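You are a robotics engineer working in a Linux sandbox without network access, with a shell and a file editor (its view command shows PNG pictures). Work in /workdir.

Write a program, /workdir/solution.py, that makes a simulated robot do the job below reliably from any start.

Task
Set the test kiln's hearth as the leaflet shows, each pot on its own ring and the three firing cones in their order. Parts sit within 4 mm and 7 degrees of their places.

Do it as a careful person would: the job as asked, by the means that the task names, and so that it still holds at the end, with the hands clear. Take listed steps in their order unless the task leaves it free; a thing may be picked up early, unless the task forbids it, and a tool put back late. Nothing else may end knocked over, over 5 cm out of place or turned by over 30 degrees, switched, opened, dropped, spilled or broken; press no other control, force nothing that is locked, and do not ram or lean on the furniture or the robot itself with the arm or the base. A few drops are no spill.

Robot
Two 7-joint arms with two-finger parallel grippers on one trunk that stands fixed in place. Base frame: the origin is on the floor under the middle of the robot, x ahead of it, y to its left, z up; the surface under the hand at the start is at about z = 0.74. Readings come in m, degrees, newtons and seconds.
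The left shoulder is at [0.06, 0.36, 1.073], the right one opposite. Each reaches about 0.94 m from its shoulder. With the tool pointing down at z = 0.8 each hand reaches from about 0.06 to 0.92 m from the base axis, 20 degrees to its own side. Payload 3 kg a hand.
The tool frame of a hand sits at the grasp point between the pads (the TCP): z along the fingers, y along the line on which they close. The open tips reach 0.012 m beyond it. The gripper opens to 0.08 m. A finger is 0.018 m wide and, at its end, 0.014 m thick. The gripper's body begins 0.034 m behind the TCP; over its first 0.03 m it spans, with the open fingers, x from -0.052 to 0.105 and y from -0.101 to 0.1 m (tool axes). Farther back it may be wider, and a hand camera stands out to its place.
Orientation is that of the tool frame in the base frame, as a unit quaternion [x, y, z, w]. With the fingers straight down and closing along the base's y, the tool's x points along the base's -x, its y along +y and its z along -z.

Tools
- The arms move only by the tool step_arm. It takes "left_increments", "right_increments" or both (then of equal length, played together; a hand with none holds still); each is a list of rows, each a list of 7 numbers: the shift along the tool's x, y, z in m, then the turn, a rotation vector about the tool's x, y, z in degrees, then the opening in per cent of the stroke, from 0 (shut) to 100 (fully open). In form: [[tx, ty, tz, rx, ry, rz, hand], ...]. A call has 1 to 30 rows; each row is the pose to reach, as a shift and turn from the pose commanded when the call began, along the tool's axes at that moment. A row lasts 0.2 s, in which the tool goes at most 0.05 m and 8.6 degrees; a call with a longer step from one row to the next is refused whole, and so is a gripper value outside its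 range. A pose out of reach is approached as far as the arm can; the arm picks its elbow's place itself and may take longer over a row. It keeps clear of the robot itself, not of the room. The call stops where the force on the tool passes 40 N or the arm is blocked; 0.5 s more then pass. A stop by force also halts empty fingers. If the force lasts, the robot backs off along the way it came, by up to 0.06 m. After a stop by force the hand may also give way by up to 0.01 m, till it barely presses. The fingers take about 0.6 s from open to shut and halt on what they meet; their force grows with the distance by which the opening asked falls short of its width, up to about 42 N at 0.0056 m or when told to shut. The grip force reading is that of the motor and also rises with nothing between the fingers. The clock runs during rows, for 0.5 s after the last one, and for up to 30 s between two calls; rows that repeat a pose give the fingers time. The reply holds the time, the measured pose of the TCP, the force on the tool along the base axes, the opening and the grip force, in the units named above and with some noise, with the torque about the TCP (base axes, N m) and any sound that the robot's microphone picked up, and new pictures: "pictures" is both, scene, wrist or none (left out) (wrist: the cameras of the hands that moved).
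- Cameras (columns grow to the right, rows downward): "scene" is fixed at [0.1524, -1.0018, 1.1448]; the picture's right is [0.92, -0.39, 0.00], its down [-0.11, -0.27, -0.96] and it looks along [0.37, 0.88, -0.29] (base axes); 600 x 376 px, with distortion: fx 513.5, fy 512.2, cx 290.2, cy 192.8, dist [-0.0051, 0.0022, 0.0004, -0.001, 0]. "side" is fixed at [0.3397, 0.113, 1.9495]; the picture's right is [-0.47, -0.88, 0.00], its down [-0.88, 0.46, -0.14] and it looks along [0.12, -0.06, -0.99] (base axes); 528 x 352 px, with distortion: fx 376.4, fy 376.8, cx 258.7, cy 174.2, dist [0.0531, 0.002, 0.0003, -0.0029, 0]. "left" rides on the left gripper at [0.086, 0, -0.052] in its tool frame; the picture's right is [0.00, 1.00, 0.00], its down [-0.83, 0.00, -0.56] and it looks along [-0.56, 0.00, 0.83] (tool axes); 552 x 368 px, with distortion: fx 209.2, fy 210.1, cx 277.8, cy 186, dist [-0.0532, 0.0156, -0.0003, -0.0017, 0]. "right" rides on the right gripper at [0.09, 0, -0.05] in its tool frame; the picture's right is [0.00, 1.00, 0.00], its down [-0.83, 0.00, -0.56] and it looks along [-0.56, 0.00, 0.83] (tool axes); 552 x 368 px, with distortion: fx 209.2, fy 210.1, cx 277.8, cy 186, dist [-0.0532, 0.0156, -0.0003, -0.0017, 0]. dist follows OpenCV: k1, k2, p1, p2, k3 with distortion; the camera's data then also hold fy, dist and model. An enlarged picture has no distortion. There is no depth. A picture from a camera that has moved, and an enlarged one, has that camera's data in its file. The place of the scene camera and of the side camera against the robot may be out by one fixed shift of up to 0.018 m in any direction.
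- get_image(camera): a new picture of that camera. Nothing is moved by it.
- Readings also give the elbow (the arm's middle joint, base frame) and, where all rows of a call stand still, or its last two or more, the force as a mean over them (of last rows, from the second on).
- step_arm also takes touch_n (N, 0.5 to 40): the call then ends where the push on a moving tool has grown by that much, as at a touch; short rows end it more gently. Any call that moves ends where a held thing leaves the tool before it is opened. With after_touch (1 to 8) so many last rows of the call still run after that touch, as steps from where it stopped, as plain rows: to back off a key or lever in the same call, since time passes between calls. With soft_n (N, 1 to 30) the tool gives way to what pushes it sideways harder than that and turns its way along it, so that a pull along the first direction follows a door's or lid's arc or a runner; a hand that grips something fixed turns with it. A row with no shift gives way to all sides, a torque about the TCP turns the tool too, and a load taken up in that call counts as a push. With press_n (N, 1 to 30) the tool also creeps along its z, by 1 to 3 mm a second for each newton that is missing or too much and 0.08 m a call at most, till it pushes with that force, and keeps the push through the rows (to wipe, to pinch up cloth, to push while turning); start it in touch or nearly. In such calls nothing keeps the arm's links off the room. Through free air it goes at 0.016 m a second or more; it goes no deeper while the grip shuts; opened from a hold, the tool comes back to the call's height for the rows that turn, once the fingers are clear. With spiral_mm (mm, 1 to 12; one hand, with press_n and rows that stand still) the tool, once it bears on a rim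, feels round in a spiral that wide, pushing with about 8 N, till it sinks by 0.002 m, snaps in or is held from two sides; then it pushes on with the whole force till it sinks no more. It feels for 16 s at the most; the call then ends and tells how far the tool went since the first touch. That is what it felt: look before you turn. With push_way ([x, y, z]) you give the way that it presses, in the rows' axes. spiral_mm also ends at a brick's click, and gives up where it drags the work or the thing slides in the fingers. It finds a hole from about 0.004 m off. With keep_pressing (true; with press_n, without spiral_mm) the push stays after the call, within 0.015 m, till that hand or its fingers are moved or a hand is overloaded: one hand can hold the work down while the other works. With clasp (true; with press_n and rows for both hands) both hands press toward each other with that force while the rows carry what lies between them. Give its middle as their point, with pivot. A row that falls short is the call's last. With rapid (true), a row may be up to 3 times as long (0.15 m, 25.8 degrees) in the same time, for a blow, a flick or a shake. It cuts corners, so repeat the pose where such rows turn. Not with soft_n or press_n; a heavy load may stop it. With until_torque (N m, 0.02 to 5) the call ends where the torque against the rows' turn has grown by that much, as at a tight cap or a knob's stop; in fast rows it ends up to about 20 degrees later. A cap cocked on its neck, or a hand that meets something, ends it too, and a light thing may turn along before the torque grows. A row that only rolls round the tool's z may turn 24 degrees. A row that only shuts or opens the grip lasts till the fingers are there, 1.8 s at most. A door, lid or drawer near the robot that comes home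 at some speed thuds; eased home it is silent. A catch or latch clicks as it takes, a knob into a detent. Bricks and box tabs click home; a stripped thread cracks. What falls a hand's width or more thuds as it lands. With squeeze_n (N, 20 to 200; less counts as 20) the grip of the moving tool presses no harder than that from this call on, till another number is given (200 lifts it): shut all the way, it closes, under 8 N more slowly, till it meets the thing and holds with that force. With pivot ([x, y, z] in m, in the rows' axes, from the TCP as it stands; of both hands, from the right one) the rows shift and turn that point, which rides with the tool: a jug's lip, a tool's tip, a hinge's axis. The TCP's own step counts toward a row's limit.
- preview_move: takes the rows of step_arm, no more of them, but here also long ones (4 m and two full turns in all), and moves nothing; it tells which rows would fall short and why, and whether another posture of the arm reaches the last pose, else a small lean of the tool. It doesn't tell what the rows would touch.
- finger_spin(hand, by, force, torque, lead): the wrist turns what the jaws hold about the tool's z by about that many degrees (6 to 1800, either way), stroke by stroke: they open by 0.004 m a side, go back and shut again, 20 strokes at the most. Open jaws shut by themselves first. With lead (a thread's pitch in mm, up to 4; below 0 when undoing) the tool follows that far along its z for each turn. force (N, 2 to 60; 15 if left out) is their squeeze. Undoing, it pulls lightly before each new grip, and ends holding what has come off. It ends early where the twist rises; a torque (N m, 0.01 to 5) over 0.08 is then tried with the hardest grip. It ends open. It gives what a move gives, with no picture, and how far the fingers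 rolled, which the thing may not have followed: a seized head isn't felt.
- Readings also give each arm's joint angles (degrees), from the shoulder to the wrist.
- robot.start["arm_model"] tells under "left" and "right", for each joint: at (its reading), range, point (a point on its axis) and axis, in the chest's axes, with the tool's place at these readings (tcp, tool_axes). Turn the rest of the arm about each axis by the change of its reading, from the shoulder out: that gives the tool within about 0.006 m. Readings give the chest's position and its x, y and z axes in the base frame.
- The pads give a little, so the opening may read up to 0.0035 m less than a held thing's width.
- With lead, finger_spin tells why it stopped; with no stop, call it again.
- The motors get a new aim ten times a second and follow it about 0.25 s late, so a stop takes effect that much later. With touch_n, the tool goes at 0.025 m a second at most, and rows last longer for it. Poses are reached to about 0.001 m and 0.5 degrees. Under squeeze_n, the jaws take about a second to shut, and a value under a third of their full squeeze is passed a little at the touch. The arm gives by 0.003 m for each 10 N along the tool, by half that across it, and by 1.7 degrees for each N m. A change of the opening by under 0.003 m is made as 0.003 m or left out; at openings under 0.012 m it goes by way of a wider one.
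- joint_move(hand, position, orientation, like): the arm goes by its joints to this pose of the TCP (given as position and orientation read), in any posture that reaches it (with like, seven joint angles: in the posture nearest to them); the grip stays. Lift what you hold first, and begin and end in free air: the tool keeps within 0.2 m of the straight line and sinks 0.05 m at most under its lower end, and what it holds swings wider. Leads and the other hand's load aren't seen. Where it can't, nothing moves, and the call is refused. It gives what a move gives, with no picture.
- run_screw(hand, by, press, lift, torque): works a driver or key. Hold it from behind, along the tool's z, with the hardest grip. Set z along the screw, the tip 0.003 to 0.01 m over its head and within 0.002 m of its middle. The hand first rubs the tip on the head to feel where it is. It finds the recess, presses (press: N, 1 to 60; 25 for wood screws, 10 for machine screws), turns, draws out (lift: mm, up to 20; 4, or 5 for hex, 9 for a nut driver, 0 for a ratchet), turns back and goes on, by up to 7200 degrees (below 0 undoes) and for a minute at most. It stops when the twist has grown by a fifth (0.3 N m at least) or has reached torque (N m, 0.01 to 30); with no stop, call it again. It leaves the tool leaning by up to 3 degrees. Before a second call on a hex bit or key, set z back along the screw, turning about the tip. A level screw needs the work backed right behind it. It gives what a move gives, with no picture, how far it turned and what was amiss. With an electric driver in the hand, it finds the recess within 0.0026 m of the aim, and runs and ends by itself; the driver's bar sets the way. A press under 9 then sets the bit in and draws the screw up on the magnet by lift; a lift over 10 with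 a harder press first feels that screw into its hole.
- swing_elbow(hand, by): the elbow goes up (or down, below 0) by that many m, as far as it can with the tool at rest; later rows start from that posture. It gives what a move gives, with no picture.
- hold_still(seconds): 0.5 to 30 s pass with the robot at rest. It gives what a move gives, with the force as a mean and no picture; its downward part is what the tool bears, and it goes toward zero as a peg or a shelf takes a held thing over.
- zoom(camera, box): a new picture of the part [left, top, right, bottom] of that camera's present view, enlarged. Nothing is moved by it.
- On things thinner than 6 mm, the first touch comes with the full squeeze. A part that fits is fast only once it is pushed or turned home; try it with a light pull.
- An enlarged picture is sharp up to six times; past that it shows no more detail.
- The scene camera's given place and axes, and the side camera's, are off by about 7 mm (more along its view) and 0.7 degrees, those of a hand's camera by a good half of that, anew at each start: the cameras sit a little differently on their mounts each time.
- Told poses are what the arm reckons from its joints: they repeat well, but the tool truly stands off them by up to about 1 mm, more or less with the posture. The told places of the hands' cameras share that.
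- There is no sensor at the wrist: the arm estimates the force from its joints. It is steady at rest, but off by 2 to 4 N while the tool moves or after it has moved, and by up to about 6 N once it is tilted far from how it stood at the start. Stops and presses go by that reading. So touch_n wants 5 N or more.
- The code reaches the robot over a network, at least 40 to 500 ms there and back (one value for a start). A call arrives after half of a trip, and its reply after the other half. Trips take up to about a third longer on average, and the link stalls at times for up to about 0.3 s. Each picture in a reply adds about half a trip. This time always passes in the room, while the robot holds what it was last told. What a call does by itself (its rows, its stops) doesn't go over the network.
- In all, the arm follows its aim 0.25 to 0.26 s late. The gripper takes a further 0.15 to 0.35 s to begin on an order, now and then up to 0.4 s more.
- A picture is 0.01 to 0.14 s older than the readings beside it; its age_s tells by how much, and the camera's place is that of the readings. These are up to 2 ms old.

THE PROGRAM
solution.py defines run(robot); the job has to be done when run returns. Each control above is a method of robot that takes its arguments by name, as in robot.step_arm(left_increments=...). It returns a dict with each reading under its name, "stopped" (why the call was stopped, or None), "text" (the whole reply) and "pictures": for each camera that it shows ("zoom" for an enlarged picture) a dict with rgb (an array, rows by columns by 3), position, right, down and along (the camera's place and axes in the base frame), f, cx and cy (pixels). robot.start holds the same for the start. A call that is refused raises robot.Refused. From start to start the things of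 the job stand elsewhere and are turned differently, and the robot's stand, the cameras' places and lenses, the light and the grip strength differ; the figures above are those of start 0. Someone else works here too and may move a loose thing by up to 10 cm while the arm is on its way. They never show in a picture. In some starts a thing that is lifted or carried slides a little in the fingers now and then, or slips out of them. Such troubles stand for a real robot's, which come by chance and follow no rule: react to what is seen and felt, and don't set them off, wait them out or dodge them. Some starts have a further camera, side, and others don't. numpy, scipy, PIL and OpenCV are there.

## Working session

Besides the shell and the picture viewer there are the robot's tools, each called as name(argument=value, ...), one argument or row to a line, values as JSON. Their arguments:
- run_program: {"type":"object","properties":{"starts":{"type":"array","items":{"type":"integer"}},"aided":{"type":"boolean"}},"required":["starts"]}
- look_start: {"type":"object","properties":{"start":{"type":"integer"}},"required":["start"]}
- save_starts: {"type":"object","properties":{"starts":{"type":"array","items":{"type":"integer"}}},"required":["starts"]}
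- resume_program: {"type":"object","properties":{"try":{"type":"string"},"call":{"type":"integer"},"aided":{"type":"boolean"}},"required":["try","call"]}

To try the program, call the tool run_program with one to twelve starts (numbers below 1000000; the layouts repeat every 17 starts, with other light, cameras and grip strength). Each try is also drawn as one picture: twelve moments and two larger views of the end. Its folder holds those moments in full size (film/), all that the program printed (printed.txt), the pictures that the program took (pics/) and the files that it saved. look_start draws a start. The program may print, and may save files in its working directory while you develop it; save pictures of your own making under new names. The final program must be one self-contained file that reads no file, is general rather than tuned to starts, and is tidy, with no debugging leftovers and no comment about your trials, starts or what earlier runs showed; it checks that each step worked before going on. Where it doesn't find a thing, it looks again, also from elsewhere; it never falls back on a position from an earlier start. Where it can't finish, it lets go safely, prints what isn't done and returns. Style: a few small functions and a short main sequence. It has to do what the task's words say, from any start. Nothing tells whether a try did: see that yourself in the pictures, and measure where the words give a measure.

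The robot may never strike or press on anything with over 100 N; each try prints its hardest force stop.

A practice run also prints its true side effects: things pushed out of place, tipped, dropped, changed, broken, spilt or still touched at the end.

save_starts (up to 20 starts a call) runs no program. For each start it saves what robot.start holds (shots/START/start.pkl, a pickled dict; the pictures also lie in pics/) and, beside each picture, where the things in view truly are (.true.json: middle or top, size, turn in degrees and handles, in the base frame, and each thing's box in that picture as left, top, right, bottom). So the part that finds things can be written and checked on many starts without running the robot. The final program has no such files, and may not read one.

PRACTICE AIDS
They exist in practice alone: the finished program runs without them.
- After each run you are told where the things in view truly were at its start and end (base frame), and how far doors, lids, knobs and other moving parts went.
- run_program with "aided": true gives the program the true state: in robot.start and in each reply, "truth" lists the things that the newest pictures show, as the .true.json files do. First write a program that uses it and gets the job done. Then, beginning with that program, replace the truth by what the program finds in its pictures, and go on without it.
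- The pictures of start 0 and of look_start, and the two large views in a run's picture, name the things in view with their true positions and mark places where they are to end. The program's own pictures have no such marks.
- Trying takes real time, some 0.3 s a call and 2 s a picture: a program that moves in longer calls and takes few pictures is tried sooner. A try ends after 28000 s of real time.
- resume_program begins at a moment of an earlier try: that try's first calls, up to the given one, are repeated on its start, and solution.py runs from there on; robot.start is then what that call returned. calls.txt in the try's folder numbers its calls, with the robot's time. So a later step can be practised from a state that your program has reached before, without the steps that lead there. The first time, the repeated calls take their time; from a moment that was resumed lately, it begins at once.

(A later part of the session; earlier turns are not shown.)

View /tmp/m.png

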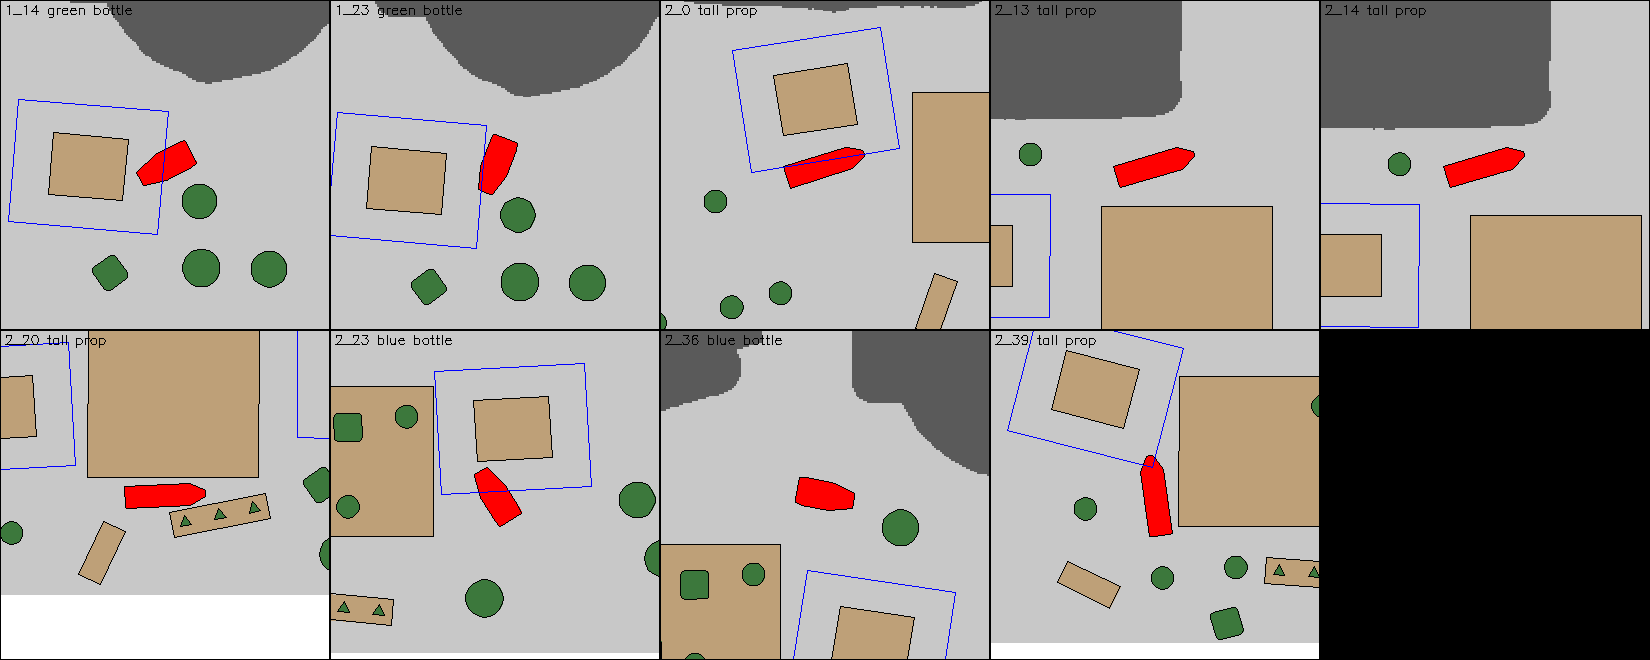

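```bash
cd /workdir; ls; ls dev; wc -l src/*; cat dev/mk.sh; ls runs | tail -5
```

```text
__pycache__
dev
pics
runs
shots
solution.py
src
start0
L.pkl
base.py
cal0.py
cal1.py
col0.py
data.py
e1.py
e2.py
e3.py
e4.py
endpics.py
fake.py
last.py
load.py
meas.py
meas2.py
mk.sh
mont.py
ov.py
raw.py
rec.py
refine.py
resume.py
rig1.py
rig2.py
rig3.py
rig4.py
rigsum.sh
show.py
slips.py
src_v1
src_v2
src_v3
src_v4
src_v5
src_v6
src_v7
src_v8
sub.py
sum.py
surveys.pkl
t1.py
t10.py
t11.py
t12.py
t13.py
t14.py
t14b.py
t15.py
t16.py
t17.py
t18.py
t19.py
t2.py
t20.py
t21.py
t22.py
t23.py
t26.py
t29.py
t3.py
t30.py
t31.py
t32.py
t33.py
t4.py
t5.py
t6.py
t7.py
t8.py
t9.py
tools.py
vis0.py
why.py
worlds
  195 src/a_model.py
  312 src/b_vision.py
  200 src/c_arm.py
  228 src/d_plan.py
  102 src/e_survey.py
  158 src/f_work.py
  391 src/g_parts.py
   13 src/z_main.py
 1599 total
#!/bin/bash
cd /workdir; cat src/[a-z]_*.py dev/rec.py $@ > solution.py; python3 -m py_compile solution.py && wc -l solution.py
046_start7019
046_start7020
046_start7021
046_start7022
046_start7023
```

```bash
cd /workdir; cat src/a_model.py src/b_vision.py
```

```text
"""Sets the test kiln's hearth: props, pots, shelves, cone holder and cones, in the leaflet's order."""
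import itertools
from contextlib import contextmanager, suppress
from dataclasses import dataclass, field, replace
from functools import cache

import cv2
import numpy as np
from scipy.ndimage import gaussian_filter1d
from scipy.optimize import least_squares
from scipy.spatial.transform import Rotation

MM = 0.001
BENCH = 0.74
UP = np.array([0.0, 0.0, 1.0])


def turn(axis, degrees):
    return Rotation.from_euler(axis, degrees, degrees=True).as_matrix()


def spin(vector):
    return Rotation.from_rotvec(vector).as_matrix()


def unit(vector):
    return vector / (np.linalg.norm(vector) + 1e-12)


def wrap(angle, period=360):
    return (angle + period / 2) % period - period / 2


def compass(count):
    angles = np.arange(count) * 2 * np.pi / count
    return np.c_[np.cos(angles), np.sin(angles)]


def oblong(half_x, half_y):
    return np.array([(half_x, half_y), (-half_x, half_y), (-half_x, -half_y), (half_x, -half_y)], float)


def circle(x, y, radius):
    return (x, y) + radius * compass(32)


def border(x, y, half_x, half_y):
    corners = (x, y) + oblong(half_x, half_y)
    return np.concatenate([np.linspace(a, b, 12, endpoint=False) for a, b in zip(corners, np.roll(corners, -1, 0))])


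# ---------------------------------------------------------------- the parts

@dataclass(eq=False)
class Shape:
    """A stack of cross-sections (height, scale of the corners, rounding radius), in mm."""
    sections: list
    corners: np.ndarray = field(default_factory=lambda: np.zeros((1, 2)))
    period: int = 0                                # the turn after which it looks the same; 0 if round
    rims: list = field(default_factory=list)       # edges on its top face
    lines: list = field(default_factory=list)      # lines painted on its top face
    holes: list = field(default_factory=list)      # where other parts go into it

    def __post_init__(self):
        ways = compass(48)
        outermost = self.corners[np.argmax(ways @ self.corners.T, 1)]
        self.loops = MM * np.array([np.c_[scale * outermost + radius * ways, np.full(len(ways), z)]
                                    for z, scale, radius in self.sections])
        self.height, self.flat = self.loops[-1, 0, 2], self.period >= 180
        self.radius = np.linalg.norm(self.loops[..., :2], axis=2).max()

    def tilted(self, degrees, roll=0):
        """Its pose on level ground when it is tipped by that much, with its middle over the origin."""
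        axes = turn('y', -degrees) @ turn('z', roll)
        return Pose(-axes[:, 2] * (1, 1, 0) * self.height / 2 - (self.loops @ axes[2]).min() * UP, axes)


def prop_shape(body):
    return Shape([(0, 0, 15), (body - 1.4, 0, 15), (body, 0, 6.5), (body + 13.6, 0, 6.5), (body + 18.7, 0, 4)])


def slab(half_x, half_y, height, period, rims=(), lines=(), holes=()):
    return Shape([(0, 1, 0), (height, 1, 0)], oblong(half_x, half_y), period, rims, lines, holes)


PINS = [(60, -78), (60, 78), (-60, 0)]
BACK_RING, LEFT_RING, RIGHT_RING = RINGS = [(46, 0), (-44, 64), (-44, -64)]
JAR_RING, HOLDER_FRAME = (-22, 50), (0, -40)
CONE_HOLES, CONE_COLOURS = [(0, 26), (0, 0), (0, -26)], ('pink', 'yellow', 'green')
RACK_HOLES = [(0, 46.8), (0, 0), (0, -46.8)]
CONE_FOOT = 5 * MM

RING_LINES = [circle(*ring, 25.2) for ring in RINGS]
SHELF_RIMS = [circle(*pin, 8) for pin in PINS] + [border(0, 0, 82, 100)]
HEARTH = slab(100, 114, 40, 360, lines=RING_LINES)
MIDDLE_SHELF = slab(82, 100, 8, 360, SHELF_RIMS, RING_LINES)
TOP_SHELF = slab(82, 100, 8, 360, SHELF_RIMS, [circle(*JAR_RING, 25.2), border(*HOLDER_FRAME, 19.45, 41.4)])
HOLDER = slab(16, 39, 18, 180, [circle(*hole, 9.64) for hole in CONE_HOLES] + [border(0, 0, 16, 39)], holes=CONE_HOLES)
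RACK = slab(17, 65, 18, 180, [circle(*hole, 10.2) for hole in RACK_HOLES] + [border(0, 0, 17, 65)], holes=RACK_HOLES)
STAND = slab(41, 50, 35, 180)
TALL_PROP, SHORT_PROP = prop_shape(88), prop_shape(60)
BOTTLE = Shape([(0, 9.2, 8.1), (9, 12.4, 6.3), (42.7, 12.4, 6.3), (46, 10.5, 7.7), (62.7, 0, 8.7), (68.2, 0, 8.7),
                (74.7, 0, 10.5), (76, 0, 9.6)], oblong(1, 1), 90)
CUP = Shape([(0, 0, 17.7), (15.5, 0, 23.3), (23, 0, 24.3), (46, 0, 24.9)], rims=[circle(0, 0, 24.9), circle(0, 0, 20.7)])
JAR = Shape([(0, 0, 18.9), (14.3, 0, 23.9), (29.9, 0, 23.9), (38, 0, 20.9)], rims=[circle(0, 0, 17.1)], holes=[(0, 0)])
LID = Shape([(0, 0, 15), (7.2, 0, 15), (7.2, 0, 22.9), (9.5, 0, 22.9), (13, 0, 6.5), (26, 0, 6.5)])
CONE = Shape([(0, 9.2, 0), (60, 3.2, 0)], compass(3), 120)

# Log colour against the bench's blue: (red - green, green - blue, brightness), then the spread of each.
COLOURS = {
    'bench': ((0.00, 0.00, -0.1), (0.05, 0.05, 0.45)),
    'white': ((0.22, 0.22, 0.2), (0.04, 0.04, 0.60)),
    'brick': ((0.29, 0.30, 0.4), (0.04, 0.04, 0.45)),
    'tan': ((0.31, 0.39, 0.0), (0.06, 0.06, 0.50)),
    'brown': ((0.57, 0.58, -0.5), (0.10, 0.13, 0.45)),
    'black': ((0.50, 0.30, -1.35), (0.12, 0.11, 0.28)),
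    'shade': ((0.35, 0.12, -1.9), (0.25, 0.12, 0.25)),
    'green': ((-0.09, 0.42, -0.25), (0.08, 0.12, 0.55)),
    'blue': ((-0.17, -0.22, -0.5), (0.07, 0.07, 0.50)),
    'red': ((1.10, 0.45, -1.0), (0.22, 0.15, 0.55)),
    'yellow': ((0.44, 1.00, -0.5), (0.12, 0.25, 0.65)),
    'pink': ((0.62, 0.13, -0.15), (0.12, 0.07, 0.40)),
}
ALSO_LOOKS = {'tan': {'brick': 0.6}, 'brick': {'tan': 0.6}, 'white': {'brick': 0.3}, 'black': {'shade': 0.8},
              'brown': {'black': 0.4, 'shade': 0.4}, 'red': {'shade': 0.5, 'black': 0.2}, 'yellow': {'shade': 0.4}}


@dataclass(eq=False)
class Pose:
    at: np.ndarray = field(default_factory=lambda: np.zeros(3))
    axes: np.ndarray = field(default_factory=lambda: np.eye(3))

    def __matmul__(self, other):
        return Pose(self.world(other.at), self.axes @ other.axes)

    def __add__(self, shift):
        return Pose(self.at + shift, self.axes)

    def inverse(self):
        return Pose(-self.at @ self.axes, self.axes.T)

    def world(self, points):
        return self.at + points @ self.axes.T

    @property
    def upright(self):
        return self.axes[2, 2] > 0.99

    @property
    def fallen(self):
        return self.axes[2, 2] < 0.6

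    @property
    def yaw(self):
        return np.degrees(np.arctan2(self.axes[1, 0], self.axes[0, 0]))


@dataclass(eq=False)
class Thing(Pose):
    """A part; its place is the middle of its underside."""
    name: str = ''
    shape: Shape = None
    colour: str = ''

    @property
    def middle(self):
        return self.spot((0, 0), self.shape.height / 2)

    @property
    def shelf(self):
        return self.shape in (MIDDLE_SHELF, TOP_SHELF)

    @property
    def points(self):
        return self.world(self.shape.loops.reshape(-1, 3))

    def spot(self, xy, z=None):
        """A point given in mm on its top face (or at the height z), in the base frame."""
        return self.world(np.array([xy[0] * MM, xy[1] * MM, self.shape.height if z is None else z]))

    def moved(self, pose):
        return Thing(pose.at, pose.axes, self.name, self.shape, self.colour)

    def set(self, pose):
        self.at, self.axes = pose.at, pose.axes


def part(name, shape, colour):
    return Thing(name=name, shape=shape, colour=colour)


def turned(axis, degrees):
    return Pose(axes=turn(axis, degrees))


# ---------------------------------------------------------------- seeing

SEARCH_YAWS = {0: [0], 90: range(0, 90, 15), 120: range(0, 120, 15), 180: range(-90, 90, 6), 360: range(-45, 46, 3)}


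@dataclass
class Lens:
    """What is learnt about a hand's camera, for all its pictures."""
    mount: np.ndarray = field(default_factory=lambda: np.zeros(9))         # its shift and turn, and its arm's offset
    bench: np.ndarray = None                                               # the tone in which it shows the bench


class View:
    """A hand camera's picture."""

    def __init__(self, picture, lens, hand_parts):
        self.picture, self.lens, self.mount, self.hand_parts = picture, lens, lens.mount, hand_parts
        u, _, v = np.linalg.svd(np.array([picture['right'], picture['down'], picture['along']], float).T)
        self.told_axes = u @ v
        self.rgb = cv2.GaussianBlur(picture['rgb'].astype(np.float32), (0, 0), 0.7)
        self.likeness = {}

    @property
    def eye(self):
        return self.picture['position'] + self.told_axes @ self.mount[:3] + self.mount[6:]

    def project(self, points):
        local = (points - self.eye) @ (self.told_axes @ spin(self.mount[3:6]))
        x, y = (np.clip(local[..., k] / np.maximum(local[..., 2], 1e-3), -4, 4) for k in (0, 1))
        k1, k2, p1, p2, _ = self.picture.get('dist', [0] * 5)
        r = np.minimum(x * x + y * y, 3)
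        gain = 1 + k1 * r + k2 * r * r
        x, y = x * gain + 2 * p1 * x * y + p2 * (r + 2 * x * x), y * gain + p1 * (r + 2 * y * y) + 2 * p2 * x * y
        f = self.picture['f']
        return np.stack([self.picture['cx'] + f * x, self.picture['cy'] + self.picture.get('fy', f) * y], -1)

    def scale(self, point):
        """Pixels per metre at that point."""
        return self.picture['f'] / max((point - self.eye) @ self.told_axes[:, 2], 0.02)

    def clear(self, things=()):
        """1 where neither the hand nor one of these things is in the way."""
        mask = np.ones(self.rgb.shape[:2], np.float32)
        for solid in self.hand_parts + [thing.world(pair) for thing in things for pair in frusta(thing.shape)]:
            cv2.fillConvexPoly(mask, cv2.convexHull(self.project(solid).round().astype(np.int32)), 0)
        return cv2.erode(mask, np.ones((3, 3)))

    def like(self, colour):
        """How likely each pixel is to have that colour."""
        if not self.likeness:
            r, g, b = np.log(self.rgb + 12).transpose(2, 0, 1)
            tone = np.dstack([r - g, g - b, (r + g + b) / 3])
            if self.lens.bench is None:
                blueness = -tone[..., 0] - tone[..., 1]
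                self.lens.bench = np.median(tone[np.abs(blueness - np.percentile(blueness, 92)) < 0.05], 0)
            tone -= self.lens.bench
            odds = {name: np.exp(-0.5 * (((tone - mean) / spread) ** 2).sum(2)) for name, (mean, spread) in COLOURS.items()}
            total = sum(odds.values()) + 1e-3
            for name, value in odds.items():
                value = value + sum(weight * odds[other] for other, weight in ALSO_LOOKS.get(name, {}).items())
                self.likeness[name] = (value / total).astype(np.float32)
            line = cv2.morphologyEx(g, cv2.MORPH_BLACKHAT, np.ones((7, 7)))
            self.likeness['line'] = np.clip(line / 0.15, 0, 1)
        return self.likeness[colour]

    def coloured(self, thing, colour, known):
        """The share of that colour in the picture where the thing should be; nan if it is mostly out of sight."""
        hiding = [other for other in known if hides(other, thing, self)]
        shown = self.clear(hiding) - self.clear(hiding + [thing])
        whole = cv2.contourArea(cv2.convexHull(self.project(thing.points).astype(np.float32)))
        return (self.like(colour) * shown).sum() / shown.sum() if shown.sum() > 0.4 * whole + 30 else np.nan


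def frusta(shape):
    return [np.r_[low, high] for low, high in zip(shape.loops, shape.loops[1:])]


def sample(image, pixels):
    return cv2.remap(image, pixels.astype(np.float32), None, cv2.INTER_LINEAR) if pixels.size else pixels[..., 0]


def plan_view(views, masks, colour, grid, z):
    """The views laid over each other on the plane at height z: the colour's summed likeness and the number of views."""
    points = np.dstack([grid, np.full(grid.shape[:2], z)])
    total = sum(sample(np.dstack([view.like(colour) * mask, mask]), view.project(points)) for view, mask in zip(views, masks))
    return total[..., 0], total[..., 1]


def cuts(thing):
    """Level cuts through the thing: the height of each and its outline about the thing's place."""
    loops = thing.shape.loops
    starts, ends = (thing.world(np.r_[along, around].reshape(-1, 3))
                    for along, around in ((loops[:-1], loops), (loops[1:], np.roll(loops, 1, 1))))
    low, high = np.sort([starts[:, 2], ends[:, 2]], 0)
    shares = [0.999] if thing.shape.flat and thing.upright else [0.08, 0.3, 0.5, 0.72, 0.94]
    for z in low.min() + (high.max() - low.min()) * np.array(shares):
        a, b = (points[(low < z) & (z <= high)] for points in (starts, ends))
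        crossings = a + (b - a) * ((z - a[:, 2]) / (b - a)[:, 2])[:, None]
        yield z, cv2.convexHull((crossings - thing.at)[:, :2].astype(np.float32))[:, 0]


def stencils(thing, cut, yaw, cell, half):
    """Patterns (colour, sign, cells) that the thing leaves in the plan view at the height of that cut."""
    def drawn(loops, width):
        cells = np.zeros((2 * half + 1,) * 2, np.float32)
        for loop in loops:
            corners = [(16 * (half + (loop @ turn('z', yaw)[:2, :2].T)[:, ::-1] / cell)).round().astype(np.int32)]
            cv2.polylines(cells, corners, True, 1, width, shift=4) if width else cv2.fillPoly(cells, corners, 1, shift=4)
        return cells
    shape, inside = thing.shape, drawn([cut], 0)
    around = cv2.dilate(inside, cv2.getStructuringElement(cv2.MORPH_ELLIPSE, (int(0.016 / cell) | 1,) * 2)) - inside
    if shape in (HOLDER, RACK) and thing.upright:
        holes = drawn([MM * rim for rim in shape.rims[:3]], 0)
        return [(thing.colour, 1, inside - holes), (thing.colour, -0.5, around), (thing.colour, -0.5, holes)]
    patterns = [(thing.colour, 1, inside), (thing.colour, -0.7, around)]
    if shape.lines:
        patterns += [('line', 2, drawn([MM * line for line in shape.lines], 2)), ('line', -2, inside)]
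    return patterns


def search(thing, views, span, known=(), cell=0.003):
    """Slides and turns the thing on its level, within span. Returns where it best explains the views' colours."""
    levels, foot = list(cuts(thing)), thing.points[:, 2].min()
    known = [other for other in known if not (thing.shape is CONE and other.shape.holes)]
    masks = [view.clear([other for other in known if other.points[:, 2].max() > foot + 0.002]) for view in views]
    half = int((max(np.linalg.norm(cut, axis=1).max() for _, cut in levels) + 0.012) / cell)
    xs, ys = (thing.at[k] + cell * np.arange(-n, n + 1) for k, n in enumerate((np.array(span) / cell).astype(int) + half))
    grid = np.stack(np.meshgrid(xs, ys, indexing='ij'), -1)
    places = grid[half:-half, half:-half]
    places = np.dstack([places, np.full(places.shape[:2], thing.at[2])])
    yaws = SEARCH_YAWS[thing.shape.period] if thing.upright else range(0, 360, 12)
    scores = np.zeros((len(yaws), *places.shape[:2]))
    for z, cut in levels:
        plans = {colour: plan_view(views, masks, colour, grid, z) for colour in [thing.colour] + ['line'] * bool(thing.shape.lines)}
        for k, yaw in enumerate(yaws):
            for colour, sign, cells in stencils(thing, cut, yaw, cell, half):
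                likeness, seen = (cv2.matchTemplate(layer, cells / cells.sum(), cv2.TM_CCORR) for layer in plans[colour])
                scores[k] += sign * likeness / (seen + 0.15) / len(levels)
    for other in known:
        scores[:, gaps(places + 0.003 * UP, other) < 0.002] = -1
    found = []
    while len(found) < 5 and scores.max() > (0.45 * found[0][0] if found else 0.03):
        k, i, j = np.unravel_index(scores.argmax(), scores.shape)
        found.append((scores[k, i, j], thing.moved(Pose(places[i, j], turn('z', yaws[k]) @ thing.axes))))
        scores[:, np.linalg.norm(places - places[i, j], axis=2) < 0.016] = -1
    return found


def find(thing, poses, views, span, known=()):
    """Sets the thing to where colours and edges show it, resting as in one of the poses and within span of it.
    A block whose holes are seen counts for more than its outline alone, and so does lying the way that it last lay.
    Returns whether there is such a place."""
    guesses = [(0.7 * score + 0.25 * (pose.upright and thing.shape.flat), guess)
               for pose in poses for score, guess in search(thing.moved(pose), views, span, known)]
    guesses, best = sorted(guesses, key=lambda guess: -guess[0])[:6 + len(poses)], 0
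    overturned, heading = Pose(thing.shape.height * UP, turn('y', 180)), thing.axes[:2, 2]
    guesses += [(merit, guess.moved(guess @ overturned)) for merit, guess in guesses if thing.shape.flat and guess.fallen]
    for merit, guess in guesses:
        square = np.isclose(guess.axes[2, 2], round(guess.axes[2, 2]))        # it stands or lies flat, and doesn't lean
        share = fit(guess, views, None if square else (5, 5, 4, 10, 10, 10), known)
        merit += share + 0.1 * square + 0.06 * heading @ guess.axes[:2, 2]
        if share > 0.55 and (square or not guess.upright) and merit > best:
            best = merit
            thing.set(guess)
    return best


def gaps(points, thing):
    """How far each point is from the thing and from the space under it."""
    local = (points - thing.at) @ thing.axes
    corner = np.abs(thing.shape.loops[..., :2]).max((0, 1))
    if thing.shape.flat:
        aside = np.linalg.norm(np.maximum(np.abs(local[..., :2]) - corner, 0), axis=-1)
    else:
        aside = np.maximum(np.linalg.norm(local[..., :2], axis=-1) - thing.shape.radius, 0)
    return np.hypot(aside, np.maximum(local[..., 2] - thing.shape.height, 0))


def outline(thing, view):
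    """Points of the thing (in its own frame) that lie on its silhouette, with the picture's normals there."""
    solids = frusta(thing.shape)
    step = min(view.scale(thing.at) * 0.002 * (1 + 20 * thing.shape.radius), 25)
    hulls, points, normals, owners = [], [], [], []
    for k, solid in enumerate(solids):
        pixels = view.project(thing.world(solid)).astype(np.float32)
        order = cv2.convexHull(pixels, returnPoints=False)[:, 0]
        order = np.r_[order, order[0]]
        hulls.append(pixels[order])
        sides = np.diff(hulls[-1], axis=0)
        run = np.r_[0, np.cumsum(np.linalg.norm(sides, axis=1))]
        stops = np.arange(step / 2, run[-1], step)
        side = sides[np.searchsorted(run, stops) - 1]
        points.append(np.stack([np.interp(stops, run, solid[order, axis]) for axis in range(3)], 1))
        normals.append(np.c_[side[:, 1], -side[:, 0]] / np.linalg.norm(side, axis=1)[:, None])
        owners += [k] * len(stops)
    points, normals = np.concatenate(points), np.concatenate(normals)
    pixels = view.project(thing.world(points)) + 0.5 * normals
    shown = [all(k == owner or cv2.pointPolygonTest(hull, tuple(pixel), False) < 0 for k, hull in enumerate(hulls))
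             for pixel, owner in zip(pixels, owners)]
    return points[shown], normals[shown]


def features(thing, view):
    """Silhouette, rims and painted lines: points in the thing's frame, normals in the picture, and which are lines."""
    shape, eye, loops = thing.shape, thing.inverse().world(view.eye), []
    if thing.upright or eye[2] > shape.height:
        loops = [np.c_[MM * loop, np.full(len(loop), shape.height)] for loop in (*shape.rims, *shape.lines)]
    elif eye[2] < 0 and not shape.period:
        loops = shape.loops[:1]
    from_above = shape.flat and thing.upright and eye[2] > 0.085
    found = [] if from_above else [(*outline(thing, view), False)]
    for k, points in enumerate(loops):
        pixels = view.project(thing.world(points))
        along = np.roll(pixels, -1, 0) - np.roll(pixels, 1, 0)
        normals = np.c_[along[:, 1], -along[:, 0]] / (np.linalg.norm(along, axis=1)[:, None] + 1e-9)
        found.append((points, normals, k >= len(loops) - len(shape.lines)))
    return (np.concatenate([f[0] for f in found]), np.concatenate([f[1] for f in found]),
            np.concatenate([np.full(len(f[0]), f[2]) for f in found]))


class Trace:
    """How strongly the picture shows an edge or a line at each offset across each of a thing's features."""

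    def __init__(self, thing, view, mask, reach, floor=0):
        points, normals, painted = features(thing, view)
        pixels = view.project(thing.world(points))
        seen = (sample(mask, pixels[None])[0] > 0.99) & (thing.world(points)[:, 2] > floor)
        self.view, self.points, self.normals, self.pixels = view, points[seen], normals[seen], pixels[seen]
        self.scale = view.scale(thing.world(points.mean(0)) if len(points) else thing.at)
        self.offsets = np.arange(-1, 1.001, 1 / 40) * (reach + 4 / self.scale)
        self.strength = np.zeros((seen.sum(), len(self.offsets)))
        if seen.any():
            colours = sample(view.rgb, self.pixels[:, None] + self.scale * self.offsets[:, None] * self.normals[:, None])
            pitch = self.offsets[1] - self.offsets[0]
            blur = max(0.8 / self.scale, reach / 12)
            slope = gaussian_filter1d(colours, blur / pitch, axis=1, order=1) * blur / pitch
            grey = slope.mean(2, keepdims=True)
            edge = np.linalg.norm(grey + 2.5 * (slope - grey), axis=2)
            blur = max(blur, 0.0007) / pitch
            line = gaussian_filter1d(colours[..., 1], blur, axis=1) - gaussian_filter1d(colours[..., 1], 2.5 * blur, axis=1)
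            contrast = np.where(painted[seen, None], np.maximum(-line, 0), edge) / (colours.mean((1, 2))[:, None] + 30)
            self.strength = contrast / (contrast + 0.05)

    def shifts(self, thing):
        """How far each feature has moved across itself, in metres, if the thing is there."""
        return ((self.view.project(thing.world(self.points)) - self.pixels) * self.normals).sum(1) / self.scale

    def score(self, shifts):
        index = np.rint((shifts - self.offsets[0]) / (self.offsets[1] - self.offsets[0])).astype(int)
        return self.strength[np.arange(len(self.points)), np.clip(index, 0, len(self.offsets) - 1)].sum(-1)

    def peaks(self):
        """The offset of the strongest near edge of each feature, and its strength."""
        rows = np.arange(len(self.points))
        crest = (self.strength > np.roll(self.strength, 1, 1)) & (self.strength >= np.roll(self.strength, -1, 1))
        merit = (self.strength * crest * np.exp(-2 * (self.offsets / self.offsets[-1]) ** 2))[:, 1:-1]
        k = merit.argmax(1) + 1
        before, top, after = (self.strength[rows, k + j] for j in (-1, 0, 1))
        between = np.clip(0.5 * (before - after) / np.minimum(before - 2 * top + after, -1e-9), -1, 1)
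        return self.offsets[k] + between * (self.offsets[1] - self.offsets[0]), top * crest[rows, k]


def nudged(thing, twist, frame):
    """The thing after a small shift and turn in that frame."""
    return thing.moved(frame @ Pose(twist[:3], spin(twist[3:])) @ frame.inverse() @ thing)


def fit(thing, views, play, known=(), frame=None):
    """Lays the thing's edges on those in the views. play bounds the shift (mm) and turn (degrees) about the
    frame's axes; without it, the thing stays on its level. Returns the share of its features that were found."""
    frame, level = frame or Pose(thing.middle), None if play else thing.at[2]
    play = play or (5, 5, 1, 0, 0, 10 * bool(thing.shape.period or not thing.upright))
    play = np.r_[MM * np.array(play[:3], float), np.radians(play[3:])]
    masks = [view.clear([other for other in known if hides(other, thing, view)]) for view in views]
    floor = max((other.spot((0, 0))[2] - 0.001 for other in known if other.shape.holes and not gaps(thing.at, other)), default=0)
    draws = np.random.default_rng(0).uniform(-1, 1, (3000, 6))
    lever = thing.shape.radius if thing.upright else thing.shape.height / 2
    state, share = np.zeros(6), 0
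    for width in (1, 0.5, 0.25, 0.1, 0, 0, 0):
        here = nudged(thing, state * play, frame)
        reach = max(1.2 * width * (play[:3].max() + play[3:].max() * lever), 0.001)
        traces = [trace for trace in (Trace(here, view, mask, reach, floor) for view, mask in zip(views, masks)) if len(trace.points)]
        if sum(len(trace.points) for trace in traces) < 12:
            return 0
        slopes = [np.array([trace.shifts(nudged(thing, (state + 0.01 * unit) * play, frame)) for unit in np.eye(6)]) / 0.01
                  for trace in traces]
        if width:
            tries = width * draws
            scores = sum(trace.score(tries @ slope) for trace, slope in zip(traces, slopes))
            state = state + tries[np.argmax(scores * (1 - 0.03 * ((state + tries) ** 2 * (play > 0)).sum(1)))]
            continue
        offsets, strength = (np.concatenate(part) for part in zip(*(trace.peaks() for trace in traces)))
        noise = np.concatenate([np.full(len(trace.points), 0.0002 + 0.3 / trace.scale) for trace in traces])
        slope, step = np.concatenate(slopes, 1).T / noise[:, None], np.zeros(6)
        for _ in range(5):
            misfit = offsets / noise - slope @ step
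            weights = strength / (1 + misfit ** 2)
            step = np.linalg.solve(slope.T * weights @ slope + 4 * np.eye(6), slope.T * weights @ (offsets / noise) - 4 * state)
        state, share = state + step, np.mean((np.abs(misfit) < 2) & (strength > 0.25))
    seen = nudged(thing, state * play, frame)
    drift = seen.at[2] - level if level else 0
    thing.set(seen + -drift * UP)
    return share - 40 * max(abs(drift) - 0.003, 0)


def hides(other, thing, view):
    """Whether the other thing may stand between the camera and the thing."""
    nearer = np.linalg.norm((other.at - view.eye)[:2]) < np.linalg.norm((thing.at - view.eye)[:2]) + 0.02
    own, its = thing.points[:, 2], other.points[:, 2]
    return its.min() > max(own.max() - 0.015, own.min() + 0.002) or (nearer and its.max() > own.min() + 0.02)
```

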